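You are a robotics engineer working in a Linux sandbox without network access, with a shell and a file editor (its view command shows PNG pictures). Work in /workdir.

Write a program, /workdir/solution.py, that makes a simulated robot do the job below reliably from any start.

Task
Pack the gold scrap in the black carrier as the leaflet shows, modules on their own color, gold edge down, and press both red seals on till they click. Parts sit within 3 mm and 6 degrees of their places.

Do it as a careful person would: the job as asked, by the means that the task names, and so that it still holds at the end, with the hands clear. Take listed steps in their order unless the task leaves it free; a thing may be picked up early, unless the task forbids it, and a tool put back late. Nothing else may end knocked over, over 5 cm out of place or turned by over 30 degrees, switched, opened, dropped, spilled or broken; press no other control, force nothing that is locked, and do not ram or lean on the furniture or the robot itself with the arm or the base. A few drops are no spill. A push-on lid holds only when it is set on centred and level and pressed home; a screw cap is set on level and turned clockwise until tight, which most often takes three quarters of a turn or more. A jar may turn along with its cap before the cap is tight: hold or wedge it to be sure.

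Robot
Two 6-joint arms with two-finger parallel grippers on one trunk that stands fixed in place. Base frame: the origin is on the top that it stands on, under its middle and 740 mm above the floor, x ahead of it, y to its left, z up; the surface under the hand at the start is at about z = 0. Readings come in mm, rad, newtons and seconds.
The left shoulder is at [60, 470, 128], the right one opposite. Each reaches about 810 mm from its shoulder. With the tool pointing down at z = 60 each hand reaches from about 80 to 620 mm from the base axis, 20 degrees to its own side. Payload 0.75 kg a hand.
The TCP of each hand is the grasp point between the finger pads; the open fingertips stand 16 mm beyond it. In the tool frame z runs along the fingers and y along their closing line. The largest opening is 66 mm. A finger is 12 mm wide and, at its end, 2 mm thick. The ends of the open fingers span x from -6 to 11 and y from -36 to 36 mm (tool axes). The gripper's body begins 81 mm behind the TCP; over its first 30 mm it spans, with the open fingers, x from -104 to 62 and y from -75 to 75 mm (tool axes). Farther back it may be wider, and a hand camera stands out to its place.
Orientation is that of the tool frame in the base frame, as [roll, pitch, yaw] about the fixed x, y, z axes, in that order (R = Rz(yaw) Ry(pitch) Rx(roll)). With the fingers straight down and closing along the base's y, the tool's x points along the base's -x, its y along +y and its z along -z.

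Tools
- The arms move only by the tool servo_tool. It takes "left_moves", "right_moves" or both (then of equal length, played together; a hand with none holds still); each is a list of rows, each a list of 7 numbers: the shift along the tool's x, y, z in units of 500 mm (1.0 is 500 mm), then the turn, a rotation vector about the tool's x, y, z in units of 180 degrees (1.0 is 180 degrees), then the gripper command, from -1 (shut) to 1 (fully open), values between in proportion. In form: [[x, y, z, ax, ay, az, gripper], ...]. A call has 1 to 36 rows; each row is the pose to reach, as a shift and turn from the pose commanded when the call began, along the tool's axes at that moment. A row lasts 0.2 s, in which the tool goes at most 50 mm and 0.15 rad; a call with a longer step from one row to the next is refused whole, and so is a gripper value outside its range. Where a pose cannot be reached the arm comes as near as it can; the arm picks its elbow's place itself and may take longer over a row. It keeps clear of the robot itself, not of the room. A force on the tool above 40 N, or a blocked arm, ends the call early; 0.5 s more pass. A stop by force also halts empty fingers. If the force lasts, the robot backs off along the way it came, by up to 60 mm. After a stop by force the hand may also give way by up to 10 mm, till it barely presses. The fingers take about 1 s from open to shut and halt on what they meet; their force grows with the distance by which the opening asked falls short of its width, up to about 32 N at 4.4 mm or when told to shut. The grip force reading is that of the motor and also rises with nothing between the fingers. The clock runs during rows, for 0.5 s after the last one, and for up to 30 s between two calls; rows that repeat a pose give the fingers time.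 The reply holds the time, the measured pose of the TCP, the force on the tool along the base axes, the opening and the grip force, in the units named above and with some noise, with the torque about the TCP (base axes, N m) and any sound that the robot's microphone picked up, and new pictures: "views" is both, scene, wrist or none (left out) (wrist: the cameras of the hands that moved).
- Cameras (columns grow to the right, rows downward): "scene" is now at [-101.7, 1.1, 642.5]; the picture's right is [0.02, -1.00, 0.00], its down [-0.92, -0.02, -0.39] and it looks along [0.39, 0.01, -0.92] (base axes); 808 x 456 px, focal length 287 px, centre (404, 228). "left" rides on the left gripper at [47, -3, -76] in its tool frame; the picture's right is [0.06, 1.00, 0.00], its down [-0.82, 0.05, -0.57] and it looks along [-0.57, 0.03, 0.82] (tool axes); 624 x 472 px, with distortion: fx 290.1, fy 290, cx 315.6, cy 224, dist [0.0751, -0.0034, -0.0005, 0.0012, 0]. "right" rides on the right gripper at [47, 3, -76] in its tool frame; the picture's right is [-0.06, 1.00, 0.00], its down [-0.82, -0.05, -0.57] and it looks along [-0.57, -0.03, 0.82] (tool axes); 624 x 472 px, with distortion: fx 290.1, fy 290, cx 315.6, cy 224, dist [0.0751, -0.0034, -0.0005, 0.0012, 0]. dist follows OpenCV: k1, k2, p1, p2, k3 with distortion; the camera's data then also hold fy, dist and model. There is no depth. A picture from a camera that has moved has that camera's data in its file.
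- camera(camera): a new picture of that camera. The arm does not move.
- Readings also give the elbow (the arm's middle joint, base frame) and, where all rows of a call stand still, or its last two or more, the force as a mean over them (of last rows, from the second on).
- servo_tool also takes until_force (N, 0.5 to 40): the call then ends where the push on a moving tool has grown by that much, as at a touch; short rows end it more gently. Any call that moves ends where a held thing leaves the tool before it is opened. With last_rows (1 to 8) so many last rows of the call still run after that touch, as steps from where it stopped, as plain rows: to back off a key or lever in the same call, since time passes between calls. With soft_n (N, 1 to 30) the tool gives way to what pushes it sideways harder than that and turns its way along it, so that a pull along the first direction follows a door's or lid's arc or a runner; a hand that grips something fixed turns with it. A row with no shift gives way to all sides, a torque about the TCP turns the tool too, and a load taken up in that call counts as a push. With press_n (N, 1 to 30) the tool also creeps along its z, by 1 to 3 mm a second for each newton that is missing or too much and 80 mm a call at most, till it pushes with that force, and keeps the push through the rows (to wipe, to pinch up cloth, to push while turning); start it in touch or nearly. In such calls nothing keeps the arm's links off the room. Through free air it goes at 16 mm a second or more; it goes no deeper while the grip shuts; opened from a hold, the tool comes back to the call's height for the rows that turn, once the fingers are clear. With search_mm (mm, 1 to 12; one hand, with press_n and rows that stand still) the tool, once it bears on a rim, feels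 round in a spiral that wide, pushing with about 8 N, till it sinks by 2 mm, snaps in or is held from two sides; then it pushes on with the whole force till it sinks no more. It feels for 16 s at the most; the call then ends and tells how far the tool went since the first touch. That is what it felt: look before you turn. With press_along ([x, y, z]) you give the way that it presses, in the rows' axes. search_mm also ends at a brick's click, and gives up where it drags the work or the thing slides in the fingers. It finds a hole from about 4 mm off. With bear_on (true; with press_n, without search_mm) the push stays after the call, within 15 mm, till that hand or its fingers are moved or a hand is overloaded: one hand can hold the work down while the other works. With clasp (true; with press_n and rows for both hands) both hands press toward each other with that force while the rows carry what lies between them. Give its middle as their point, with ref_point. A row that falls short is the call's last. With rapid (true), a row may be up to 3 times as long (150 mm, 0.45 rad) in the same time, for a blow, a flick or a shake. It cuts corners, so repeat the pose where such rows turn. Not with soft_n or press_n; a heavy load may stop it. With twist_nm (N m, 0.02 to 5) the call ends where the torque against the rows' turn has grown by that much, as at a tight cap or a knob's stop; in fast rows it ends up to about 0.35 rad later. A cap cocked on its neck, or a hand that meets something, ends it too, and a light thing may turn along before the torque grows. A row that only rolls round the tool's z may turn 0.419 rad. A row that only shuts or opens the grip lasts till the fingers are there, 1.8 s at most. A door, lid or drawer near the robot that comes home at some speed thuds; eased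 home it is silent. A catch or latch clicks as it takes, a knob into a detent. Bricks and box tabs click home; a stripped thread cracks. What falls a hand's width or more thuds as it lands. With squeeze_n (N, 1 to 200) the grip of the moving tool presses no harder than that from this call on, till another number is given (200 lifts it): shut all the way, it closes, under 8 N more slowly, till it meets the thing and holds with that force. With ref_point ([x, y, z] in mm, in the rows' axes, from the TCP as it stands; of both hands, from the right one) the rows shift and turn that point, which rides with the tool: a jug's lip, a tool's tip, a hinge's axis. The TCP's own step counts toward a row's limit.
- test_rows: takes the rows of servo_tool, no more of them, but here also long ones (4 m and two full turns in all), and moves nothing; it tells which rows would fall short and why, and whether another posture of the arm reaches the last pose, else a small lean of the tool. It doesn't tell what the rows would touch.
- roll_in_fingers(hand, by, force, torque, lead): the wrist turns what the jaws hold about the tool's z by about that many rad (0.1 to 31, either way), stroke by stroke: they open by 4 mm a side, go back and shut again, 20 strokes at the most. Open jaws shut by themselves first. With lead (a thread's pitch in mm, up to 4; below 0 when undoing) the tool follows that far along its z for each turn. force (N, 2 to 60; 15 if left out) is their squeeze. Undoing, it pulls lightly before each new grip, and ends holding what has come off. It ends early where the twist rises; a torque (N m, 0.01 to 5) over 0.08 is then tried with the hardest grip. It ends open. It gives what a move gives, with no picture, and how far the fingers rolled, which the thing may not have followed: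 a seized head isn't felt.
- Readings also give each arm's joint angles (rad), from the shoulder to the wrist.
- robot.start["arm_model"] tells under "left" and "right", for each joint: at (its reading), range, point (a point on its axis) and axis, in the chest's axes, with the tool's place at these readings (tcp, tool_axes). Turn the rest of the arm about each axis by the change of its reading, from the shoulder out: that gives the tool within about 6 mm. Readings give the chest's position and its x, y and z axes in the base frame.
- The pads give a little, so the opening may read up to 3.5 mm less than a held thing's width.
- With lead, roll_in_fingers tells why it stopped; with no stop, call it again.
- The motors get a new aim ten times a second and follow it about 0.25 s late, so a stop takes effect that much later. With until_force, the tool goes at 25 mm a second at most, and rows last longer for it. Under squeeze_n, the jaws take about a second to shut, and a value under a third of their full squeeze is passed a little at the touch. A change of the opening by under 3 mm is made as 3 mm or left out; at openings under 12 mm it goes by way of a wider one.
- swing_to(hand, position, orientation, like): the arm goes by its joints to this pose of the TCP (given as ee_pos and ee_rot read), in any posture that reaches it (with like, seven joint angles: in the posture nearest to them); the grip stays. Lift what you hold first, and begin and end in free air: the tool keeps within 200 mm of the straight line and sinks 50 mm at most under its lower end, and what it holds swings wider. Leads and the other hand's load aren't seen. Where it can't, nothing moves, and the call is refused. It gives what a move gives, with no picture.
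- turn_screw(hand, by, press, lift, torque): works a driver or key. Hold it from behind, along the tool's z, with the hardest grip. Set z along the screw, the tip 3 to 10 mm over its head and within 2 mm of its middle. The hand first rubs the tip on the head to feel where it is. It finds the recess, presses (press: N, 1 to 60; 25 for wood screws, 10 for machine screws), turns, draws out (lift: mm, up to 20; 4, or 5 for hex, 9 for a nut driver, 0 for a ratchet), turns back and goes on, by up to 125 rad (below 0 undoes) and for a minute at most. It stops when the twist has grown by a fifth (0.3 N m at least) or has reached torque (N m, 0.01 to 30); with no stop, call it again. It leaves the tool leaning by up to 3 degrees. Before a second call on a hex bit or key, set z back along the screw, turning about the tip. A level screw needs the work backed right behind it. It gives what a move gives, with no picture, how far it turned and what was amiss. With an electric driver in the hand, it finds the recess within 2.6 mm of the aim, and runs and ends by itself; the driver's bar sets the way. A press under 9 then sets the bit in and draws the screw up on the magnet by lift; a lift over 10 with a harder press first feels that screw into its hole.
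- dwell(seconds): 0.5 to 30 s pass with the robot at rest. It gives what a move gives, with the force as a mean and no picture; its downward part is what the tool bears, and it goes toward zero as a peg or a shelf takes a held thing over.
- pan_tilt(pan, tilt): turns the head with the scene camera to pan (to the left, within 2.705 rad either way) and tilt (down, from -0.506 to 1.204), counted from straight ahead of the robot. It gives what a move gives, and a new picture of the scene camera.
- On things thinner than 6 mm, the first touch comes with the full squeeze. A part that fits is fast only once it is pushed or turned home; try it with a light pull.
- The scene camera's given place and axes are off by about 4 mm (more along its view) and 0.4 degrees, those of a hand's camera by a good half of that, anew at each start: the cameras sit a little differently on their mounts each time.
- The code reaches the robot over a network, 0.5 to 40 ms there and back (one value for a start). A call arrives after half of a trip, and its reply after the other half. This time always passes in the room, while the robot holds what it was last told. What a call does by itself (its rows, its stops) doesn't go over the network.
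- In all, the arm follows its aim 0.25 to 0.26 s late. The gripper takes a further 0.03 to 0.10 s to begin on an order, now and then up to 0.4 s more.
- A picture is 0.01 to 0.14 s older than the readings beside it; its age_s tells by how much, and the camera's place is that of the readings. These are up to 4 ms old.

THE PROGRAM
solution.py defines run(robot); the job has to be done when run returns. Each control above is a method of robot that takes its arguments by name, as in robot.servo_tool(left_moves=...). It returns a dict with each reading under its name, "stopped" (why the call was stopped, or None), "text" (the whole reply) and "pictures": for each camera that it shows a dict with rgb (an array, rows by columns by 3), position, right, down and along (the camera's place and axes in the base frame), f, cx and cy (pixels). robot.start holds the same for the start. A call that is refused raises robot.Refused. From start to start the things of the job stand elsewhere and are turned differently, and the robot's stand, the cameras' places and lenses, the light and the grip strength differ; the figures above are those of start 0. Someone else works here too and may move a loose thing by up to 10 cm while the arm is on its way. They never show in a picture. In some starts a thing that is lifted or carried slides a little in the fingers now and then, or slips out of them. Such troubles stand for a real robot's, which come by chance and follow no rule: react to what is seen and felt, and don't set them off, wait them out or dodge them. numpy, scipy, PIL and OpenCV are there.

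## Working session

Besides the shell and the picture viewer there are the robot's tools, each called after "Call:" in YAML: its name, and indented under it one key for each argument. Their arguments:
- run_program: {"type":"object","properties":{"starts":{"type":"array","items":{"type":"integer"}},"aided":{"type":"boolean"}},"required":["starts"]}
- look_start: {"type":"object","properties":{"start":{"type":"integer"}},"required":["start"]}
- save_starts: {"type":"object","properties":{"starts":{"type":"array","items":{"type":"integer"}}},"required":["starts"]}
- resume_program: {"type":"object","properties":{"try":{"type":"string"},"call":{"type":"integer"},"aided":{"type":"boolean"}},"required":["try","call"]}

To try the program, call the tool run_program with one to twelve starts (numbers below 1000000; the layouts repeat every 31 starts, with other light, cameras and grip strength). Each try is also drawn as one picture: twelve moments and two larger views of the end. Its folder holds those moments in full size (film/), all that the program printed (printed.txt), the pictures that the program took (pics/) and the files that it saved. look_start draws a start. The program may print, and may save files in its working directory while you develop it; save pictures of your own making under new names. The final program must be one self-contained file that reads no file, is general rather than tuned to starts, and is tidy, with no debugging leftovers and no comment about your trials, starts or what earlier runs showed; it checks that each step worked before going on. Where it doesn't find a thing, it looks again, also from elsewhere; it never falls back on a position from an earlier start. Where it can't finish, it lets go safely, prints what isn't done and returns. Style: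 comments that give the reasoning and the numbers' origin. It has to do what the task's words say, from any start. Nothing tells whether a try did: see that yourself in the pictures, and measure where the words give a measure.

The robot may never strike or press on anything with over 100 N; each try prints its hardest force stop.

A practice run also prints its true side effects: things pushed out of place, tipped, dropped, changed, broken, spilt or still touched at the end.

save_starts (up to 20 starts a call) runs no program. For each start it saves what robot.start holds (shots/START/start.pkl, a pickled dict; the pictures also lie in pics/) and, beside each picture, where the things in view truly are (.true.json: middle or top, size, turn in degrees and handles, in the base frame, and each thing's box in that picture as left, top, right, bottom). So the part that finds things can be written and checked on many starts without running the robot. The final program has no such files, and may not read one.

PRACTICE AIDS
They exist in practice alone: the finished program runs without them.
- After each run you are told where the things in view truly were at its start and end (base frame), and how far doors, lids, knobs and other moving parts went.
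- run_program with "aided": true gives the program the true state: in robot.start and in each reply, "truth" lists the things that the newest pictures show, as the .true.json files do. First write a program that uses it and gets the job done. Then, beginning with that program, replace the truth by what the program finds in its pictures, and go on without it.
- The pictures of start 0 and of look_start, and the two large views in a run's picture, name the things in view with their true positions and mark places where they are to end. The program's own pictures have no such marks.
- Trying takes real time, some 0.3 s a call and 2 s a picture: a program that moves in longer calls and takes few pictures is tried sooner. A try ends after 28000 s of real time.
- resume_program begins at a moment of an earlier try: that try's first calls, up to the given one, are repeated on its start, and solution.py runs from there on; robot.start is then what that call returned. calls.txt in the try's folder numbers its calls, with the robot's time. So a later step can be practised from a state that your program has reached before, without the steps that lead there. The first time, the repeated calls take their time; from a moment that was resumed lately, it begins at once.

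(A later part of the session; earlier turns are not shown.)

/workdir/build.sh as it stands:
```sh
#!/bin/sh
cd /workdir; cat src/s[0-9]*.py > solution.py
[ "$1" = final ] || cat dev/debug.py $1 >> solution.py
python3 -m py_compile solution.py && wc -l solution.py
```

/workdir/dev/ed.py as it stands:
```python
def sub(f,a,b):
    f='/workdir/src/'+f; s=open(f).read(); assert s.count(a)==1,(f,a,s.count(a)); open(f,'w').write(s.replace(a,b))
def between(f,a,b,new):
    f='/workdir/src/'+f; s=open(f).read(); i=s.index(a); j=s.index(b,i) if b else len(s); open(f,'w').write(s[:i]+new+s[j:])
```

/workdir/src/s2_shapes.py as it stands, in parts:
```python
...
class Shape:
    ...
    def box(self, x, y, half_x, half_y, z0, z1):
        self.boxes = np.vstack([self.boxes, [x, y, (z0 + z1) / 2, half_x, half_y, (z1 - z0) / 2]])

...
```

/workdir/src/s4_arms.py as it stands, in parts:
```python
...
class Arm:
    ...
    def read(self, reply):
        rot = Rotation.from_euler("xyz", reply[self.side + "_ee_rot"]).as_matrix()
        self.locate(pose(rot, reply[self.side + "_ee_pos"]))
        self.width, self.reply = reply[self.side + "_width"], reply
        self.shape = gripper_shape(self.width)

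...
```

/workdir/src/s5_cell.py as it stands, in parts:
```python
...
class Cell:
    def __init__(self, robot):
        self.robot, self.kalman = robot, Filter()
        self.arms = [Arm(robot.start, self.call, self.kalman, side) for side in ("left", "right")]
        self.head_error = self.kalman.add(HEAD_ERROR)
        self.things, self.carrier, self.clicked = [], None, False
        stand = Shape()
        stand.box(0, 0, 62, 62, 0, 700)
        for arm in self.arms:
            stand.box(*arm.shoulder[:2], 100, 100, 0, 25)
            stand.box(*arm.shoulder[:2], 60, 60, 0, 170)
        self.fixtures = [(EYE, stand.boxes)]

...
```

```bash
cd /workdir; cat src/s7_job.py; cat dev/debug.py
```

```text
# ----------------------------------------------------------------------------
# The job
# ----------------------------------------------------------------------------
# The leaflet's steps: what goes where, in the carrier's frame.
STEPS = ([(MODULES[i // 3], shift(x, 0, FLOOR) @ turn(2, np.pi / 2)) for i, x in enumerate(SLOT_X)]
         + [(kind, shift(PAD_X[kind], y, PAD_TOP)) for kind in PAD_X for y in (-PAD_Y, PAD_Y)]
         + [("bar", shift(BAR_X, 0, FLOOR + MODULE_HEIGHT)), ("lid", shift(z=FLOOR))]
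         + [("seal", shift(x, 0, SEAL_SEAT)) for x in (-STUD_X, STUD_X)])
# How far above its seat each kind first meets the carrier.
ENTRY = {"green module": SLOT_TOP - FLOOR, "blue module": SLOT_TOP - FLOOR,
         "large chip": GUIDE_TOP - PAD_TOP, "small chip": GUIDE_TOP - PAD_TOP,
         "bar": POST_TOP - FLOOR - MODULE_HEIGHT, "lid": STUD_TOP - FLOOR, "seal": STUD_TOP - SEAL_SEAT}
# A part counts as down when no corner seems higher than this: the cameras tell heights to 1 or 2 mm,
# and a part that has missed its seat rests at its ENTRY.
DOWN_BY = {"green module": 8, "blue module": 8, "large chip": 3, "small chip": 3, "bar": 3.5, "lid": 7, "seal": 6.5}
# A load's pose in the tool frame: the pads fix all but sliding and pivoting between them.
IN_GRIP = np.array([1.5, 0.3, 1.5, 0.006, 0.03, 0.004])
SLID = np.array([4, 0.2, 4, 0.004, 0.1, 0.004])
JOSTLED = np.array([1.5, 1.5, 0, 0, 0, 0.01])               # the carrier is loose and yields to any push
LET_GO = np.array([1.5, 1.5, 2, 0.04, 0.04, 0.03])
SEAL_FORCE = 28                                             # seals take up to about 25 N
TRIES = 6


def footprint(thing):
    x, y, z, half_x, half_y, half_z = thing.shape.boxes[0]
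    if thing.kind == "seal":
        half_x = half_y = 0
    return np.c_[rectangle(x, y, half_x, half_y), np.full(4, z - half_z)]


class Packer:
    def __init__(self, robot):
        self.cell = Cell(robot)
        self.kalman, self.watchers, self.steps = self.cell.kalman, [], list(STEPS)

    # -- exact positioning ----------------------------------------------------
    def home_in(self, arm, target, points, tolerance, observe, away=UP):
        """Approach again and again until these tool points are within tolerance of their place."""
        def miss():
            off = apply(arm.world(), points) - apply(target(), points)
            along = off @ away
            return max(norm(off - np.outer(along, away)).max() / tolerance, abs(along).max() / 2.5)

        first = shift(*(7 * away)) @ target()       # the first may miss by 6 mm any way
        arm.approach(first, away)
        arm.learn(first, 1.0)
        observe()
        for attempt in range(14):
            arm.approach(target(), away)
            arm.learn(target(), 0.6 if attempt < 2 else 0.4)
            allowed = 1 + max(0, attempt - 3) / 8
            if miss() < allowed:        # the readings alone show when to go round again
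                observe()
                if miss() < 1.2 * allowed:
                    return
        raise Trouble(f"the {arm.side} hand does not settle where it should")

    def sight(self, arm, thing):
        doubt = SLID if isinstance(thing.parent, Arm) else STANDING if thing.kind in MODULES else PUSHED
        if not self.cell.track(self.cell.look(arm), thing, doubt, 0.3 if thing.kind in MODULES else 0.5):
            thing.lost = not isinstance(thing.parent, Arm)
            raise Trouble(f"the {thing.kind} is not where it was")

    def check_grip(self, arm):
        thing = arm.held
        if arm.width < max(1.2, arm.grasp.width - 5):               # the pads give by up to 3.5 mm
            thing.put(thing.world(), PROPPED)
            thing.lost, arm.held = True, None
            raise Trouble(f"the {thing.kind} has slipped out")

    def check_load(self, arm, view):
        """See how the load sits in the fingers now."""
        self.check_grip(arm)
        self.kalman.loosen(arm.held.block, SLID / 20)
        return self.cell.track(view, arm.held, SLID, 0.35)

    def check_own_load(self, arm):
        self.check_grip(arm)
        if not arm.grasp.on_rim:
            self.check_load(arm, self.cell.look(arm))

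    # -- taking and leaving ---------------------------------------------------
    def take(self, arm, thing, grasp, away):
        """From a first look at a distance to closed fingers."""
        def target(height):
            return shift(*(height * away)) @ thing.world() @ grasp.T

        arm.opening = OPEN
        self.cell.make_room(arm, target(0))
        self.cell.travel(arm, target(HOVER))
        self.sight(arm, thing)
        arm.grip(grasp.opening)
        tips = TIP + np.array([[0, -1, 0], [0, 1, 0]]) * grasp.opening / 2
        self.home_in(arm, lambda: target(6), tips, 1.8, lambda: None, away)
        # A module that lies flat is caught only by fingertips that slide along its support.
        arm.follow(arm.glide(target(6), target(-2 if thing.kind in MODULES and not grasp.on_rim else 0)))
        arm.grip(0)
        if not max(1.2, grasp.width - 5) < arm.width < grasp.width + 3:
            arm.grip(grasp.opening)
            arm.back_off(away, HOVER)
            thing.lost = thing.parent is None
            raise Trouble(f"the fingers missed the {thing.kind}")
        # Closing centres the thing and squares it to the pads; the rest stays as it was.
        in_hand = gap(inv(arm.world()) @ thing.world(), inv(grasp.T))
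        thing.put(nudged(inv(grasp.T), in_hand * [1, 0, 1, 0, 1, 0]), IN_GRIP, arm)
        arm.held, arm.grasp = thing, grasp

    def pick(self, arm, thing, grasp):
        T = thing.world()
        closing = (T @ grasp.T)[:3, 1]
        self.take(arm, thing, grasp, unit(UP - closing * closing[2]))   # as upright as the pads' gap allows
        thing.taken_from = T
        arm.back_off(UP, HOVER)
        self.check_own_load(arm)

    def release(self, arm):
        arm.follow([arm.q])             # stop pressing first, or the hand would jump as it opens
        thing, T = arm.held, arm.held.world()
        arm.grip(arm.grasp.opening)
        arm.held = None
        thing.put(T, LET_GO)
        arm.back_off(UP, HOVER)
        arm.grip(OPEN)

    def set_down(self, arm, spot):
        """Leave the load on a free spot of the table."""
        thing = arm.held
        self.cell.make_room(arm, spot @ inv(thing.local()))
        self.cell.travel(arm, raised(spot @ inv(thing.local()), HOVER))
        self.check_own_load(arm)
        T = spot @ inv(thing.local())
        self.home_in(arm, lambda: raised(T, 6), apply(thing.local(), footprint(thing)), 3, lambda: None)
        arm.follow(arm.glide(raised(T, 6), raised(T, -1)))
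        self.release(arm)
        thing.put(spot, RESTING)
        self.sight(arm, thing)

    def hand_over(self, giver, meeting, grasp):
        thing, taker, given = giver.held, self.cell.other(giver), giver.grasp
        self.cell.park(taker)
        self.cell.travel(giver, meeting @ inv(thing.local()))
        self.check_own_load(giver)
        self.take(taker, thing, grasp, -(thing.world() @ grasp.T)[:3, 2])
        giver.held = None
        giver.grip(given.opening)
        giver.back_off(-giver.world()[:3, 2], HOVER)
        giver.opening = OPEN
        self.cell.park(giver)
        self.check_own_load(taker)

    # -- seating --------------------------------------------------------------
    def post_watcher(self, arm, goal):
        """Bring the other hand's camera to where it sees the load at its goal from the side."""
        thing, other = arm.held, self.cell.other(arm)
        points = apply(goal, thing.shape.boxes[-2:, :3] if thing.kind == "lid" else thing.shape.boxes[:1, :3])
        self.watchers = []
        if thing.kind in (*CHIP_HALF, "seal"):      # their own hand's camera sees these best
            return
        for point in sorted(points, key=lambda point: norm(point - other.shoulder)):      # the lid: one of its tabs
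            def cost(camera):
                ray = camera[:3, 3] - point
                facing = abs(unit(ray) @ goal[:3, 1]) if thing.kind in MODULES else 1
                return norm(ray) / 100 + 6 * (1 - facing) if facing > 0.55 else np.inf

            found = self.cell.viewpoint(point, (220, 270, 320, 370), [other], cost,
                                        arm.work_space(goal @ inv(thing.local())))
            if found and self.cell.way(*found)[0] >= 0:
                other.opening = OPEN
                self.cell.travel(*found)
                self.watchers = [other]
                return

    def watch_carrier(self, eyes):
        """Pictures from these hands, in which the carrier must be where it was."""
        views = [self.cell.look(eye) for eye in eyes]
        seen = [self.cell.track(view, self.cell.carrier, PUSHED, 0.6) for view in views]
        if False in seen and True not in seen:
            self.cell.carrier.lost = True
            raise Trouble("the carrier is not where it was")
        return views

    def observe(self, arm):
        """Refine the carrier and the arm's load with both cameras."""
        eyes = self.watchers + [arm]
        self.check_grip(arm)
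        for eye, view in zip(eyes, self.watch_carrier(eyes)):
            if eye is not arm or not arm.grasp.on_rim:
                self.check_load(arm, view)

    def misfit(self, thing, seat):
        """How far each corner of the thing is from its place."""
        return apply(thing.world(), footprint(thing)) - apply(self.cell.carrier.world() @ seat, footprint(thing))

    def way_in(self, arm, seat):
        """The load's poses, in the carrier's frame, from just above its seat to a light push on it."""
        depth = ENTRY[arm.held.kind]
        if arm.held.kind not in MODULES:
            return [raised(seat, depth + 4), raised(seat, 3 if arm.held.kind == "seal" else -1)]
        # The slot's end walls have no lead-in and leave about 1 mm of play.  So the module dips by
        # 4 degrees, its lower corner goes in 3 mm short of the wall, and a slant brings that corner
        # against the wall before the other one, 9 mm higher, goes in.
        end = np.sign(arm.grasp.T[0, 3])
        dipped = shift(end * MODULE_HALF) @ turn(1, end * 4 * DEG) @ shift(-end * MODULE_HALF)
        return [seat @ shift(end * (0.45 * sunk - 2.2), 0, depth - sunk) @ dipped for sunk in (-4, 10)] + [raised(seat, -4)]

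    def lower(self, arm, seat):
        """Bring the load down into its seat.

        The hand scatters by about 1 mm, as much as the seats' play, and its joints' slack swallows any
        small correction.  So a load that lands on a rim is lifted and brought down anew.
        """
        thing, carrier, way = arm.held, self.cell.carrier, self.way_in(arm, seat)

        def tool(T):
            return carrier.world() @ T @ inv(thing.local())

        self.cell.make_room(arm, tool(seat))
        self.cell.travel(arm, raised(tool(way[0]), 42))
        self.post_watcher(arm, carrier.world() @ seat)
        self.observe(arm)
        away = carrier.world()[:3, :3] @ unit(gap(way[0], way[1])[:3])
        self.home_in(arm, lambda: tool(way[0]), apply(thing.local(), footprint(thing)), 1.5,
                     lambda: self.observe(arm), away)
        for attempt in range(1 if thing.kind in MODULES else 12):
            down = [q for a, b in zip(way, way[1:]) for q in arm.glide(tool(a), tool(b))]
            if attempt:
                arm.approach(tool(way[0]), away, down)
            else:
                arm.follow(down)
            self.kalman.loosen(carrier.block, JOSTLED)
            self.observe(arm)
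            if self.misfit(thing, seat)[:, 2].max() < 0.6 * ENTRY[thing.kind] or self.cell.clicked and thing.kind == "seal":
                return      # it is in its guides, and drops the rest of the way when let go
            miss = gap(carrier.world() @ seat, thing.world()) * [1, 1, 0, 0, 0, 1]
            arm.learn(nudged(thing.world(), miss) @ inv(thing.local()), 0.5)
            arm.back_off(UP, 30)
        raise Trouble(f"the {thing.kind} does not go down into its place")

    def insert(self, arm, seat):
        thing = arm.held
        self.lower(arm, seat)
        if thing.kind == "seal":
            arm.press_down(SEAL_FORCE)
        self.release(arm)
        if thing.kind == "seal":
            arm.swing(arm.aim)          # pressing has shifted the robot's aim by an unknown amount
        self.kalman.loosen(self.cell.carrier.block, JOSTLED)
        thing.put(seat, LET_GO, self.cell.carrier)
        self.verify(thing, seat, self.watch_carrier(self.watchers + [arm]))

    def press_home(self, seal):
        """Press a seal that sits on its stud, but has not clicked, with shut fingertips."""
        _, arm, grasp = min(Planner(self.cell, seal).holds, key=lambda hold: hold[0], default=(None,) * 3)
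        if not arm:
            raise Trouble("no hand gets at the seal")

        def above():    # the tips 7 mm over its top
            return raised(seal.world() @ grasp.T, SEAL_HEIGHT)

        arm.opening = OPEN
        self.cell.make_room(arm, above())
        self.cell.travel(arm, raised(above(), 45))
        self.sight(arm, seal)
        arm.grip(0)
        self.home_in(arm, above, TIP[None], 1.5, lambda: None)
        arm.press_down(30)              # the most that the robot offers
        arm.follow([arm.q])
        arm.back_off(UP, HOVER)
        arm.swing(arm.aim)
        if not self.cell.clicked:
            raise Trouble("the seal has not clicked")

    def in_place(self, thing, seat):
        """Whether the thing, as last seen, is down in this seat.  A module's length is hard to read, but its slot fixes it."""
        def fits(copy):
            off = self.misfit(thing, copy)
            aside = abs(off[:, :2] @ (self.cell.carrier.world() @ copy)[:2, :2]).max(0)
            return off[:, 2].max() < DOWN_BY[thing.kind] and (aside < ((20, 6) if thing.kind in MODULES else 5)).all()

        return not (thing.lost or isinstance(thing.parent, Arm)) and any(map(fits, turned_copies(thing.kind, seat)))

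    def verify(self, thing, seat, views):
        """Tell from these pictures, or else from a new one, whether a part is down in its seat.

        Pulling at a part that sits right would do harm, so the fit is not let loose: the seated pose
        is weighed only against those with one end or both caught on the seat's rim.
        """
        cell, height = self.cell, ENTRY[thing.kind]
        tip, lean = np.arcsin(height / 2 / thing.shape.boxes[0, 3]), min(0.1, 3 / thing.shape.extent)
        doubt = np.array([1.5, 1.5, 2.5, lean, lean, 0.03])

        def support(T):
            thing.put(T, doubt, cell.carrier)
            fits = [Fit(self.kalman, view, thing, cell.things) for view in views]
            return sum(fit.evidence - fit.surprise / 10 for fit in fits) + 0.5 * (T is seat)

        perched = [raised(seat, height)] + [raised(seat, height / 2) @ turn(1, side * tip) for side in (-1, 1)]
        for last in (False, True):
            thing.put(max([seat] + perched, key=support), doubt, cell.carrier)
            seen = any([cell.track(view, thing, None, 0.35) for view in views])
            if seen and self.in_place(thing, seat):
                thing.put(seat, LET_GO / 2, cell.carrier)
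                return
            if not last:
                views = [cell.look_at(thing.centre(), 190 + thing.shape.extent / 2, unlike=[view.world() for view in views])]
                cell.track(views[0], cell.carrier, PUSHED, 0.6)
        thing.lost = not seen
        raise Trouble(f"the {thing.kind} does not sit right")

    # -- the steps ------------------------------------------------------------
    def fetch(self, thing, seat):
        """Get the thing into a hand that can seat it, if need be by way of the other hand or the table."""
        for _ in range(4):
            planner = Planner(self.cell, thing)
            goals = turned_copies(thing.kind, self.cell.carrier.world() @ seat)
            plan = direct = planner.direct(planner.holds, goals)
            passing = thing.kind in MODULES or not any(grasp.places for _, _, grasp in planner.holds)
            if not direct or direct[0] > 7:     # awkward: a stretched arm, a steep lean or a tight squeeze
                detour = planner.handover(goals) if passing else planner.relay(goals)
                if detour and (not direct or detour[0] + 5 < direct[0]):
                    plan = detour
            if not plan:
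                thing.lost = not isinstance(thing.parent, Arm)      # a new look may place it better
                break
            _, arm, grasp, *place = plan
            if not arm.held:
                self.pick(arm, thing, grasp)
            if plan is direct:
                return
            (self.hand_over if passing else self.set_down)(arm, *place)
        raise Trouble(f"no hand can bring the {thing.kind} to its place")

    def pack(self, thing, seat):
        cell = self.cell
        for lost in (t for t in (cell.carrier, thing) if t.lost):
            cell.find(lost, lost.centre())
        if self.in_place(thing, seat) or thing.kind == "seal" and cell.clicked:
            seat = min(turned_copies(thing.kind, seat), key=lambda copy: norm(gap(cell.carrier.world() @ copy, thing.world())[3:]))
            thing.put(seat, LET_GO, cell.carrier)
        else:
            self.fetch(thing, seat)
            arm, planner = thing.parent, Planner(cell, thing)

            def cost(copy):
                T = cell.carrier.world() @ copy
                return reach_cost(arm, T @ arm.grasp.T) + planner.crowding(arm, T, arm.grasp)

            self.insert(arm, min(turned_copies(thing.kind, seat), key=cost))
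        if thing.kind == "seal" and not cell.clicked:
            self.press_home(thing)
        thing.packed = True

    def regroup(self):
        """After a trouble: note what has been lost and get the hands clear of the things."""
        for arm in self.cell.arms:
            with contextlib.suppress(Trouble):
                if arm.world()[2, 3] < 75:
                    arm.back_off(UP, 50)
            try:
                if arm.held:
                    self.check_grip(arm)
            except Trouble as trouble:
                print(trouble)

    def persist(self, step, *arguments):
        for remaining in reversed(range(TRIES)):
            try:
                return step(*arguments)
            except Trouble as trouble:
                print(trouble)
                self.regroup()
                if not remaining:
                    raise

    def work(self):
        cell = self.cell
        for arm in cell.arms:
            arm.swing(arm.park_pose())
            arm.parked = True
        self.persist(cell.survey_table)
        for arm in cell.arms:
            self.persist(cell.calibrate, arm)
        self.persist(cell.survey_rack)
        self.persist(cell.survey_chips)
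        while self.steps:
            kind, seat = self.steps[0]
            goal = (cell.carrier.world() @ seat)[:3, 3]
            thing = min((t for t in cell.all(kind) if not t.packed), key=lambda t: (t.lost, norm(t.centre() - goal)))
            cell.clicked = False
            self.persist(self.pack, thing, seat)
            self.steps.pop(0)

    def finish(self):
        """Lay down whatever is still held and take the hands away."""
        for arm in self.cell.arms:
            with contextlib.suppress(Trouble):
                if arm.held:
                    planner = Planner(self.cell, arm.held)
                    spots = [arm.held.taken_from] + planner.free_spots()
                    self.set_down(arm, min(spots, key=lambda T: reach_cost(arm, T @ arm.grasp.T) + planner.crowding(arm, T, arm.grasp)))
        for arm in self.cell.arms:
            with contextlib.suppress(Trouble):
                self.cell.park(arm)


def run(robot):
    packer = Packer(robot)
    with contextlib.suppress(Trouble):      # each trouble has been printed as it came
        packer.work()
    packer.finish()
    print("Not done: " + ", ".join(kind for kind, _ in packer.steps) if packer.steps else "Packed and sealed.")




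# ============================ development only ===============================
import pickle, time, traceback, os
np.set_printoptions(suppress=True, precision=2, linewidth=220)
_LOG = open('log.txt', 'w'); _D = dict(cell=None, n=0, calls=0, t=0.0, truth=None, depth=0)
def L(*a): print(f"{_D['t']:6.1f} #{_D['calls']}", *a, file=_LOG, flush=True)
class _Rob:
    def __init__(s, r): s._r = r; s.start = r.start; s.Refused = r.Refused
    def __getattr__(s, name):
        f = getattr(s._r, name)
        def g(**kw):
            try: r = f(**kw)
            except Exception as e: L('   !!', name, 'refused', e); raise
            _D['calls'] += 1; _D['t'] = r.get('time', _D['t'])
            if r.get('pictures'): _D['truth'] = r.get('truth'); _D['pic'] = list(r['pictures'].values())[0]
            odd = [l for l in r['text'].split('\n') if l and not l.startswith(('left_', 'right_', 'chest', 'head', 'time', 'truth', 'left joints allow', 'right joints allow', 'stops so far', 'stopped in'))]
            if name not in ('camera', 'pan_tilt') and (odd or r['stopped']): L('   !!', name, r['stopped'], odd)
            return r
        return g
class _P(pickle.Pickler):
    def persistent_id(s, o):
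        if isinstance(o, _Rob) or getattr(o, '__name__', '') == 'call': return 'robot'
        if isinstance(o, Shape): return 'shape ' + next((k for k, v in SHAPES.items() if v is o), '')
        if isinstance(o, type) and o.__module__ == __name__: return 'class ' + o.__name__
def _name(t): return f"{t.kind}{[u for u in _D['cell'].things if u.kind == t.kind].index(t) if t in _D['cell'].things else '?'}"
def _fmt(T):
    return f"{T[:3, 3].round(1)} yaw {np.degrees(np.arctan2(T[1, 0], T[0, 0])):.1f} tilt {np.degrees(np.arccos(np.clip(T[2, 2], -1, 1))):.1f}"
_NM = {'carrier': 'shipping carrier', 'green module': 'memory module', 'blue module': 'memory module', 'large chip': 'large ceramic chip', 'small chip': 'small ceramic chip', 'bar': 'keeper bar', 'lid': 'carrier lid', 'seal': 'press seal'}
_H = {'carrier': 26, 'green module': 15, 'blue module': 15, 'large chip': 4, 'small chip': 4, 'bar': 7.8, 'lid': 37, 'seal': 8.3}
def _truth(t):
    tr = _D['truth']
    if not tr or t.kind not in _NM: return ''
    tr = [o for o in (tr if isinstance(tr, list) else tr['things']) if o['name'] == _NM[t.kind]]
    if not tr: return ''
    c = apply(t.world(), [0, 0, _H[t.kind]]); o = min(tr, key=lambda o: norm(c - o['centre']))
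    return f"ERR {(c - o['centre']).round(1)} true yaw {o['yaw']} tilt {o['tilt']}"
def _overlay(view, extra=()):
    im = (255 * (view.rgb[:, :, ::-1] / 255.) ** 0.65).astype('uint8').copy(); ts = _D['cell'].things + [t for t in extra if t not in _D['cell'].things]
    for t in ts:
        rows, uv, n = view.outline(t.shape, inv(view.world()) @ t.world(), [(inv(view.world()) @ o.world(), o.shape.boxes) for o in ts + view.hands if o is not t])
        for u in uv: im[int(round(u[1])), int(round(u[0]))] = (0, 255, 255)
    cv2.imwrite(f"ov{view.n:03d}.jpg", im, [cv2.IMWRITE_JPEG_QUALITY, 93])
def _wrap(cls, name, before=None, after=None):
    f = getattr(cls, name)
    def g(s, *a, **k):
        if before: before(s, *a, **k)
        r = f(s, *a, **k)
        if after: after(r, s, *a, **k)
        return r
    setattr(cls, name, g)
def _snap(view, cell, arm=None, **k):
    _D['n'] += 1; view.n = _D['n']; side = arm.side if isinstance(arm, Arm) else 'scene'
    keep = [a.reply for a in cell.arms]
    for a in cell.arms: a.reply = None
    pic = dict(_D['pic']); pic['rgb'] = cv2.imencode('.png', pic['rgb'])[1]
    with open(f"st{view.n:03d}.pkl", 'wb') as f: _P(f).dump(dict(cell=cell, side=side, pic=pic, truth=_D['truth'], call=_D['calls']))
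    for a, r in zip(cell.arms, keep): a.reply = r
    L(f"  look {view.n} {side}"); _overlay(view)
_wrap(Cell, 'look', after=_snap); _wrap(Cell, 'overview', after=_snap)
_wrap(Cell, '__init__', before=lambda s, r: _D.update(cell=s))
_FITS = []
_wrap(Fit, '__init__', after=lambda r, s, *a, **k: _FITS.append(f"{s.hits}/{s.expected}e{s.evidence:.1f}s{getattr(s, 'surprise', 0):.1f}"))
def _tr(r, cell, view, t, *a, **k):
    L(f"   {'ok  ' if r else 'FAIL'} {_name(t)} {' '.join(_FITS[-4:])} {_fmt(t.world())}", f"nudge {cell.kalman.x[t.block] * [1, 1, 1, 57.3, 57.3, 57.3]}" if isinstance(t.parent, Arm) else '', _truth(t)); _overlay(view, [t])
for n in ('track', 'detect'): _wrap(Cell, n, before=lambda *a, **k: _FITS.clear(), after=_tr)
def _ap(r, arm, T, *a, **k): L(f"  approach {arm.side[0]} miss {gap(arm.world(), T) * [1, 1, 1, 1e3, 1e3, 1e3]} lead {(arm.lead * 1e3).round(0)} q2 {arm.q[2]:.2f}")
_wrap(Arm, 'learn', before=lambda s, *a: _ap(None, s, *a))
_wrap(Arm, 'approach', before=lambda s, T, away, on=(): L('  approach-try') if len(on) else None)
_wrap(Arm, 'grip', after=lambda r, arm, o: L(f"  grip {arm.side[0]} {o:.0f} -> {arm.width} F {arm.reply[arm.side + '_grasp_force']}"))
def _mf(r, s, t, seat):
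    arm = t.parent if isinstance(t.parent, Arm) else None
    L(f"  misfit {r.mean(0).round(1)} z {r[:, 2].round(1)}", f"F {arm.reply[arm.side + '_force']} w {arm.width} aim-q {gap(arm.aim, forward(arm.shoulder, arm.q + arm.lead))[:3].round(1)}" if arm else '')
_wrap(Packer, 'misfit', after=_mf)
if hasattr(Packer, 'report'): _wrap(Packer, 'report', before=lambda s, t, seat, seen: s.misfit(t, seat))
def _arg(a):
    if isinstance(a, Arm): return a.side
    if isinstance(a, Thing): return _name(a)
    if isinstance(a, Grasp): return f"G({apply(a.T, TIP).round(0)} z {a.T[:3, 2]} x {a.T[:3, 0]})"
    if isinstance(a, np.ndarray) and a.shape == (4, 4): return _fmt(a)
    return str(a)[:60]
for cls, names in ((Packer, 'pack take set_down hand_over insert release verify regroup press_home'), (Cell, 'park find calibrate confirm')):
    for n in names.split():
        if hasattr(cls, n): _wrap(cls, n, before=lambda s, *a, n=n, **k: None if n == 'park' and a[0].parked else L(n.upper() if n == 'pack' else n, *map(_arg, a)))
_wrap(Trouble, '__init__', before=lambda s, *a: L('TROUBLE', *a))
_run = run
def run(robot):
    t0 = time.time()
    try: _run(_Rob(robot))
    except Exception: traceback.print_exc(limit=-4); L(traceback.format_exc())
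    L('END real', round(time.time() - t0), 'cpu', round(time.process_time()), [(a.side, (a.kalman.x[a.offsets] * 1e3).round(0), a.kalman.x[a.mount_error]) for a in _D['cell'].arms])
_wrap(Arm, 'press_down', before=lambda s, f: _D.update(z=s.world()[:3, 3]), after=lambda r, s, f: L('  pressed', s.world()[:3, 3] - _D['z'], s.reply[s.side + '_force'], s.width))
```

```bash
cd /workdir/dev; python3 - <<'E'
from ed import *
import re
p='/workdir/src/s5_cell.py'; s=open(p).read()
s=s.replace("""        stand.box(0, 0, 62, 62, 0, 700)
""","""        for half, top in ((54, 45), (40, 110), (32, 700)):      # the trunk: foot, joint and post
            stand.box(0, 0, half, half, 0, top)
""")
open(p,'w').write(s)
E
cd ..; ./build.sh; cd dev; time python3 t3.py 25 1 2>&1 | tail -30
```

```text
1974 solution.py
25 | r0/-0 r0/-0 r0/-0 | r1/-0 r0/-0 r0/-0 | r0/-0 r0/-0 | r0/-0 r0/-0 | r2/10 | l4/40 | r3/-40 r0/-10 2s
 1 | r1/-20 r2/-20 r2/-20 | r2/-20 r2/-20 l1/-0 | l1/20 r2/-20 | l3/30 -H4 | l0/-0 | l0/-0 | l0/-10 l0/-10 5s
real	0m8.111s
user	0m7.299s
sys	0m0.856s
```

Call:
run_program:
  starts: [13,4,1,8,21,25,0,7]
  aided: true

```text
start 13: the program ran to its end; ended at 867 s after 539 calls; force stops 0; side effects: none; picture: runs/018_start13/film.png
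truly, at the start (base frame, mm): shipping carrier middle [211.0, -60.0, 26.0], turned -89.0 degrees; memory module middle [285.0, -331.0, 23.0], turned -90.0 degrees; memory module middle [285.0, -409.0, 23.0], turned -90.0 degrees; memory module middle [285.0, -357.0, 23.0], turned -90.0 degrees; memory module middle [285.0, -435.0, 23.0], turned -90.0 degrees; memory module middle [285.0, -305.0, 23.0], turned -90.0 degrees; memory module middle [285.0, -383.0, 23.0], turned -90.0 degrees; large ceramic chip middle [430.0, -270.0, 20.0], turned -90.0 degrees; large ceramic chip middle [431.0, -413.0, 20.0], turned -95.0 degrees; small ceramic chip middle [426.0, -347.0, 20.0], turned -94.0 degrees; small ceramic chip middle [430.0, -482.0, 20.0], turned -89.0 degrees; keeper bar middle [394.0, -127.0, 8.0], turned 52.0 degrees; carrier lid middle [312.0, 280.0, 37.0], turned 1.0 degrees; press seal middle [331.0, 3.0, 9.0], turned -110.0 degrees; press seal middle [579.0, -326.0, 9.0], turned -114.0 degrees
truly, at the end (base frame, mm): shipping carrier middle [211.0, -62.0, 26.0], turned -89.0 degrees; memory module middle [208.0, 37.0, 23.0], turned -89.0 degrees; memory module middle [210.0, -2.0, 23.0], turned 91.0 degrees; memory module middle [210.0, 18.0, 23.0], turned -89.0 degrees; memory module middle [211.0, -62.0, 23.0], turned -89.0 degrees; memory module middle [210.0, -22.0, 23.0], turned 91.0 degrees; memory module middle [211.0, -42.0, 23.0], turned -89.0 degrees; large ceramic chip middle [174.0, -112.0, 18.0], turned 1.0 degrees; large ceramic chip middle [250.0, -109.0, 18.0], turned -179.0 degrees; small ceramic chip middle [176.0, -162.0, 18.0], turned 1.0 degrees; small ceramic chip middle [252.0, -161.0, 18.0], turned -179.0 degrees;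 keeper bar middle [211.0, -13.0, 46.0], turned 91.0 degrees; carrier lid middle [211.0, -62.0, 45.0], turned -88.0 degrees; press seal middle [208.0, 90.0, 22.0], turned -67.0 degrees; press seal middle [214.0, -214.0, 22.0], turned -77.0 degrees
the right arm was stopped: stopped in row 6 (right hand): the held thing left the tool; the commanded pose is now the measured one
the blue module has slipped out
no hand can bring the blue module to its place
the seal is not where it was
Packed and sealed.

start 4: the program ran to its end; ended at 924 s after 562 calls; force stops 1, the hardest at 42 N; side effects: none; picture: runs/018_start4/film.png
truly, at the start (base frame, mm): shipping carrier middle [204.0, 29.0, 26.0], turned -89.0 degrees; memory module middle [185.0, -231.0, 23.0], turned -90.0 degrees; memory module middle [185.0, -309.0, 23.0], turned -90.0 degrees; memory module middle [185.0, -257.0, 23.0], turned -90.0 degrees; memory module middle [185.0, -335.0, 23.0], turned -90.0 degrees; memory module middle [185.0, -205.0, 23.0], turned -90.0 degrees; memory module middle [185.0, -283.0, 23.0], turned -90.0 degrees; large ceramic chip middle [330.0, -170.0, 20.0], turned -90.0 degrees; large ceramic chip middle [330.0, -315.0, 20.0], turned -90.0 degrees; small ceramic chip middle [335.0, -245.0, 20.0], turned -107.0 degrees; small ceramic chip middle [331.0, -378.0, 20.0], turned -78.0 degrees; keeper bar middle [357.0, 54.0, 8.0], turned -75.0 degrees; carrier lid middle [381.0, 409.0, 37.0], turned 90.0 degrees; press seal middle [53.0, -140.0, 9.0], turned 151.0 degrees; press seal middle [275.0, -316.0, 9.0], turned 166.0 degrees; packing leaflet middle [502.0, -41.0, 133.0], turned -88.0 degrees
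truly, at the end (base frame, mm): shipping carrier middle [205.0, 29.0, 26.0], turned -89.0 degrees; memory module middle [203.0, 130.0, 23.0], turned -89.0 degrees; memory module middle [204.0, 89.0, 23.0], turned 91.0 degrees; memory module middle [203.0, 109.0, 23.0], turned -89.0 degrees; memory module middle [204.0, 29.0, 23.0], turned 91.0 degrees; memory module middle [204.0, 69.0, 23.0], turned -89.0 degrees; memory module middle [204.0, 49.0, 23.0], turned 91.0 degrees; large ceramic chip middle [167.0, -20.0, 18.0], turned 0.0 degrees; large ceramic chip middle [243.0, -19.0, 18.0], turned -179.0 degrees; small ceramic chip middle [167.0, -70.0, 18.0], turned 90.0 degrees; small ceramic chip middle [244.0, -69.0, 18.0], turned 90.0 degrees; keeper bar middle [203.0, 80.0, 46.0], turned 91.0 degrees; carrier lid middle [204.0, 30.0, 45.0], turned 91.0 degrees; press seal middle [203.0, 181.0, 22.0], turned -112.0 degrees; press seal middle [207.0, -123.0, 22.0], turned 67.0 degrees; dead circuit board middle [550.0, -540.0, 8.0], turned -85.0 degrees
the bar is not where it was
Packed and sealed.

start 1: the program ran to its end; ended at 848 s after 518 calls; force stops 0; side effects: none; picture: runs/018_start1/film.png
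truly, at the start (base frame, mm): shipping carrier middle [165.0, 169.0, 26.0], turned 171.0 degrees; memory module middle [235.0, -81.0, 23.0], turned -90.0 degrees; memory module middle [235.0, -159.0, 23.0], turned -90.0 degrees; memory module middle [235.0, -107.0, 23.0], turned -90.0 degrees; memory module middle [235.0, -185.0, 23.0], turned -90.0 degrees; memory module middle [235.0, -55.0, 23.0], turned -90.0 degrees; memory module middle [235.0, -133.0, 23.0], turned -90.0 degrees; large ceramic chip middle [382.0, -27.0, 20.0], turned -90.0 degrees; large ceramic chip middle [380.0, -165.0, 20.0], turned -90.0 degrees; small ceramic chip middle [378.0, -100.0, 20.0], turned -86.0 degrees; small ceramic chip middle [384.0, -228.0, 20.0], turned -82.0 degrees; keeper bar middle [383.0, 200.0, 8.0], turned -90.0 degrees; carrier lid middle [384.0, 552.0, 37.0], turned -26.0 degrees; press seal middle [275.0, 8.0, 9.0], turned -83.0 degrees; press seal middle [379.0, 84.0, 9.0], turned 77.0 degrees; packing leaflet middle [569.0, 170.0, 133.0], turned -90.0 degrees
truly, at the end (base frame, mm): shipping carrier middle [164.0, 165.0, 26.0], turned 170.0 degrees; memory module middle [263.0, 148.0, 23.0], turned -9.0 degrees; memory module middle [223.0, 155.0, 23.0], turned -9.0 degrees; memory module middle [243.0, 151.0, 23.0], turned -10.0 degrees; memory module middle [164.0, 165.0, 23.0], turned -10.0 degrees; memory module middle [204.0, 158.0, 23.0], turned 171.0 degrees; memory module middle [184.0, 162.0, 23.0], turned -10.0 degrees; large ceramic chip middle [123.0, 211.0, 18.0], turned -10.0 degrees; large ceramic chip middle [110.0, 136.0, 18.0], turned -10.0 degrees; small ceramic chip middle [73.0, 220.0, 18.0], turned -10.0 degrees; small ceramic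 chip middle [61.0, 144.0, 18.0], turned -9.0 degrees; keeper bar middle [214.0, 156.0, 46.0], turned -9.0 degrees; carrier lid middle [164.0, 165.0, 45.0], turned 171.0 degrees; press seal middle [14.0, 190.0, 22.0], turned -84.0 degrees; press seal middle [314.0, 140.0, 22.0], turned -117.0 degrees
Packed and sealed.

start 8: the program ran to its end; ended at 1098 s after 647 calls; force stops 1, the hardest at 42 N; side effects: gl seal is still touched; picture: runs/018_start8/film.png
truly, at the start (base frame, mm): shipping carrier middle [197.0, 30.0, 26.0], turned -102.0 degrees; memory module middle [285.0, -231.0, 23.0], turned -90.0 degrees; memory module middle [285.0, -309.0, 23.0], turned -90.0 degrees; memory module middle [285.0, -257.0, 23.0], turned -90.0 degrees; memory module middle [285.0, -335.0, 23.0], turned -90.0 degrees; memory module middle [285.0, -205.0, 23.0], turned -90.0 degrees; memory module middle [285.0, -283.0, 23.0], turned -90.0 degrees; large ceramic chip middle [435.0, -172.0, 20.0], turned -94.0 degrees; large ceramic chip middle [425.0, -312.0, 20.0], turned -92.0 degrees; small ceramic chip middle [430.0, -245.0, 20.0], turned -90.0 degrees; small ceramic chip middle [436.0, -383.0, 20.0], turned -78.0 degrees; keeper bar middle [379.0, 119.0, 8.0], turned -76.0 degrees; carrier lid middle [330.0, 382.0, 37.0], turned -169.0 degrees; press seal middle [451.0, 4.0, 9.0], turned -109.0 degrees; press seal middle [633.0, -241.0, 9.0], turned -82.0 degrees; packing leaflet middle [619.0, 20.0, 133.0], turned -90.0 degrees
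truly, at the end (base frame, mm): shipping carrier middle [197.0, 31.0, 26.0], turned -101.0 degrees; memory module middle [216.0, 129.0, 23.0], turned -101.0 degrees; memory module middle [208.0, 90.0, 23.0], turned -101.0 degrees; memory module middle [212.0, 109.0, 23.0], turned -101.0 degrees; memory module middle [197.0, 31.0, 23.0], turned -101.0 degrees; memory module middle [204.0, 70.0, 23.0], turned -101.0 degrees; memory module middle [200.0, 50.0, 23.0], turned -102.0 degrees; large ceramic chip middle [150.0, -9.0, 18.0], turned -11.0 degrees; large ceramic chip middle [225.0, -24.0, 18.0], turned -11.0 degrees; small ceramic chip middle [141.0, -58.0, 18.0], turned -11.0 degrees; small ceramic chip middle [214.0, -73.0, 18.0], turned 79.0 degrees; keeper bar middle [206.0, 80.0, 46.0], turned 79.0 degrees; carrier lid middle [196.0, 32.0, 45.0], turned 79.0 degrees; press seal middle [226.0, 180.0, 22.0], turned -142.0 degrees; press seal middle [236.0, -520.0, 237.0], turned -20.0 degrees
the right arm was stopped: stopped in row 12 (right hand): the held thing left the tool; the commanded pose is now the measured one
the seal has slipped out
no hand can bring the seal to its place
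no hand can bring the seal to its place
no hand can bring the seal to its place
the carrier is not where it was
the seal does not go down into its place
Not done: seal

start 21: the program ran to its end; ended at 847 s after 510 calls; force stops 2, the hardest at 52 N; side effects: none; picture: runs/018_start21/film.png
truly, at the start (base frame, mm): shipping carrier middle [173.0, 23.0, 26.0], turned -79.0 degrees; memory module middle [285.0, -231.0, 23.0], turned -90.0 degrees; memory module middle [285.0, -309.0, 23.0], turned -90.0 degrees; memory module middle [285.0, -257.0, 23.0], turned -90.0 degrees; memory module middle [285.0, -335.0, 23.0], turned -90.0 degrees; memory module middle [285.0, -205.0, 23.0], turned -90.0 degrees; memory module middle [285.0, -283.0, 23.0], turned -90.0 degrees; large ceramic chip middle [430.0, -170.0, 20.0], turned -90.0 degrees; large ceramic chip middle [433.0, -319.0, 20.0], turned -95.0 degrees; small ceramic chip middle [430.0, -260.0, 19.0], turned -84.0 degrees; small ceramic chip middle [445.0, -384.0, 19.0], turned -91.0 degrees; keeper bar middle [372.0, 158.0, 8.0], turned -47.0 degrees; carrier lid middle [333.0, 337.0, 37.0], turned 177.0 degrees; press seal middle [452.0, 22.0, 9.0], turned 140.0 degrees; press seal middle [490.0, -103.0, 9.0], turned -155.0 degrees; packing leaflet middle [619.0, 20.0, 133.0], turned -90.0 degrees
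truly, at the end (base frame, mm): shipping carrier middle [173.0, 23.0, 26.0], turned -79.0 degrees; memory module middle [154.0, 121.0, 23.0], turned -79.0 degrees; memory module middle [161.0, 82.0, 23.0], turned 101.0 degrees; memory module middle [157.0, 101.0, 23.0], turned -79.0 degrees; memory module middle [173.0, 23.0, 23.0], turned 101.0 degrees; memory module middle [165.0, 62.0, 23.0], turned -79.0 degrees; memory module middle [169.0, 42.0, 23.0], turned -79.0 degrees; large ceramic chip middle [145.0, -32.0, 18.0], turned -169.0 degrees; large ceramic chip middle [220.0, -17.0, 18.0], turned -169.0 degrees; small ceramic chip middle [156.0, -82.0, 18.0], turned -79.0 degrees; small ceramic chip middle [230.0, -67.0, 18.0], turned 10.0 degrees; keeper bar middle [163.0, 73.0, 46.0], turned -79.0 degrees; carrier lid middle [174.0, 23.0, 45.0], turned 101.0 degrees; press seal middle [144.0, 172.0, 22.0], turned 126.0 degrees; press seal middle [203.0, -126.0, 22.0], turned -69.0 degrees
Packed and sealed.

start 25: the program ran to its end; ended at 970 s after 554 calls; force stops 0; side effects: none; picture: runs/018_start25/film.png
truly, at the start (base frame, mm): shipping carrier middle [282.0, -104.0, 26.0], turned 171.0 degrees; memory module middle [285.0, -331.0, 23.0], turned -90.0 degrees; memory module middle [285.0, -409.0, 23.0], turned -90.0 degrees; memory module middle [285.0, -357.0, 23.0], turned -90.0 degrees; memory module middle [285.0, -435.0, 23.0], turned -90.0 degrees; memory module middle [285.0, -305.0, 23.0], turned -90.0 degrees; memory module middle [285.0, -383.0, 23.0], turned -90.0 degrees; large ceramic chip middle [428.0, -278.0, 20.0], turned -83.0 degrees; large ceramic chip middle [431.0, -420.0, 20.0], turned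 -93.0 degrees; small ceramic chip middle [435.0, -363.0, 17.0], turned -86.0 degrees; small ceramic chip middle [420.0, -481.0, 20.0], turned -95.0 degrees; keeper bar middle [225.0, 72.0, 8.0], turned -5.0 degrees; carrier lid middle [226.0, 269.0, 37.0], turned -179.0 degrees; press seal middle [450.0, 92.0, 9.0], turned -78.0 degrees; press seal middle [504.0, -270.0, 9.0], turned -147.0 degrees
truly, at the end (base frame, mm): shipping carrier middle [283.0, -96.0, 26.0], turned 173.0 degrees; memory module middle [383.0, -106.0, 23.0], turned 174.0 degrees; memory module middle [343.0, -102.0, 23.0], turned -7.0 degrees; memory module middle [363.0, -104.0, 23.0], turned -6.0 degrees; memory module middle [284.0, -95.0, 23.0], turned -6.0 degrees; memory module middle [323.0, -99.0, 23.0], turned -6.0 degrees; memory module middle [303.0, -97.0, 23.0], turned 174.0 degrees; large ceramic chip middle [240.0, -52.0, 18.0], turned 83.0 degrees; large ceramic chip middle [231.0, -128.0, 18.0], turned 84.0 degrees; small ceramic chip middle [190.0, -47.0, 18.0], turned 173.0 degrees; small ceramic chip middle [181.0, -122.0, 18.0], turned 84.0 degrees; keeper bar middle [334.0, -101.0, 46.0], turned 173.0 degrees; carrier lid middle [282.0, -96.0, 45.0], turned -6.0 degrees; press seal middle [132.0, -78.0, 22.0], turned -77.0 degrees; press seal middle [434.0, -113.0, 22.0], turned -29.0 degrees
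the green module does not go down into its place
the green module does not go down into its place
the carrier is not where it was
the carrier is not where it was
the carrier is not where it was
Packed and sealed.

start 0: the program ran to its end; ended at 735 s after 468 calls; force stops 0; side effects: none; picture: runs/018_start0/film.png
truly, at the start (base frame, mm): shipping carrier middle [310.0, -80.0, 26.0], turned -90.0 degrees; memory module middle [285.0, -331.0, 23.0], turned -90.0 degrees; memory module middle [285.0, -409.0, 23.0], turned -90.0 degrees; memory module middle [285.0, -357.0, 23.0], turned -90.0 degrees; memory module middle [285.0, -435.0, 23.0], turned -90.0 degrees; memory module middle [285.0, -305.0, 23.0], turned -90.0 degrees; memory module middle [285.0, -383.0, 23.0], turned -90.0 degrees; large ceramic chip middle [434.0, -272.0, 20.0], turned -92.0 degrees; large ceramic chip middle [430.0, -415.0, 20.0], turned -90.0 degrees; small ceramic chip middle [429.0, -336.0, 20.0], turned -79.0 degrees; small ceramic chip middle [432.0, -473.0, 20.0], turned -91.0 degrees; keeper bar middle [470.0, -26.0, 8.0], turned -88.0 degrees; carrier lid middle [213.0, 278.0, 37.0], turned -171.0 degrees; press seal middle [181.0, 93.0, 9.0], turned -101.0 degrees; press seal middle [198.0, -75.0, 9.0], turned 100.0 degrees; packing leaflet middle [603.0, -30.0, 133.0], turned -92.0 degrees
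truly, at the end (base frame, mm): shipping carrier middle [310.0, -80.0, 26.0], turned -90.0 degrees; memory module middle [309.0, 19.0, 23.0], turned 90.0 degrees; memory module middle [310.0, -20.0, 23.0], turned -90.0 degrees; memory module middle [309.0, -1.0, 23.0], turned 90.0 degrees; memory module middle [310.0, -81.0, 23.0], turned -90.0 degrees; memory module middle [309.0, -40.0, 23.0], turned -90.0 degrees; memory module middle [310.0, -61.0, 23.0], turned -90.0 degrees; large ceramic chip middle [272.0, -128.0, 18.0], turned -180.0 degrees; large ceramic chip middle [348.0, -129.0, 18.0], turned -90.0 degrees; small ceramic chip middle [273.0, -180.0, 18.0], turned 180.0 degrees; small ceramic chip middle [349.0, -179.0, 18.0], turned -180.0 degrees; keeper bar middle [309.0, -29.0, 46.0], turned -90.0 degrees; carrier lid middle [310.0, -80.0, 45.0], turned -90.0 degrees; press seal middle [310.0, 72.0, 22.0], turned 159.0 degrees; press seal middle [311.0, -232.0, 22.0], turned -159.0 degrees
Packed and sealed.

start 7: the program ran to its end; ended at 869 s after 555 calls; force stops 0; side effects: none; picture: runs/018_start7/film.png
truly, at the start (base frame, mm): shipping carrier middle [232.0, 19.0, 26.0], turned 98.0 degrees; memory module middle [285.0, -231.0, 23.0], turned -90.0 degrees; memory module middle [285.0, -309.0, 23.0], turned -90.0 degrees; memory module middle [285.0, -257.0, 23.0], turned -90.0 degrees; memory module middle [285.0, -335.0, 23.0], turned -90.0 degrees; memory module middle [285.0, -205.0, 23.0], turned -90.0 degrees; memory module middle [285.0, -283.0, 23.0], turned -90.0 degrees; large ceramic chip middle [430.0, -170.0, 20.0], turned -90.0 degrees; large ceramic chip middle [430.0, -314.0, 20.0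], turned -87.0 degrees; small ceramic chip middle [432.0, -227.0, 17.0], turned -96.0 degrees; small ceramic chip middle [425.0, -385.0, 20.0], turned -95.0 degrees; keeper bar middle [417.0, 117.0, 8.0], turned 77.0 degrees; carrier lid middle [328.0, 314.0, 37.0], turned -174.0 degrees; press seal middle [372.0, -7.0, 9.0], turned 89.0 degrees; press seal middle [368.0, -91.0, 9.0], turned 87.0 degrees; packing leaflet middle [619.0, 20.0, 133.0], turned -90.0 degrees
truly, at the end (base frame, mm): shipping carrier middle [232.0, 17.0, 26.0], turned 98.0 degrees; memory module middle [246.0, -82.0, 23.0], turned 98.0 degrees; memory module middle [240.0, -43.0, 23.0], turned -82.0 degrees; memory module middle [243.0, -63.0, 23.0], turned -82.0 degrees; memory module middle [231.0, 16.0, 23.0], turned 98.0 degrees; memory module middle [237.0, -23.0, 23.0], turned -82.0 degrees; memory module middle [234.0, -3.0, 23.0], turned -82.0 degrees; large ceramic chip middle [264.0, 69.0, 18.0], turned -82.0 degrees; large ceramic chip middle [187.0, 60.0, 18.0], turned -172.0 degrees; small ceramic chip middle [255.0, 120.0, 18.0], turned -82.0 degrees; small ceramic chip middle [180.0, 109.0, 18.0], turned -82.0 degrees; keeper bar middle [239.0, -32.0, 46.0], turned -82.0 degrees; carrier lid middle [233.0, 16.0, 45.0], turned 98.0 degrees; press seal middle [210.0, 167.0, 22.0], turned 76.0 degrees; press seal middle [253.0, -134.0, 22.0], turned 1.0 degrees
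the green module does not go down into its place
Packed and sealed.
```

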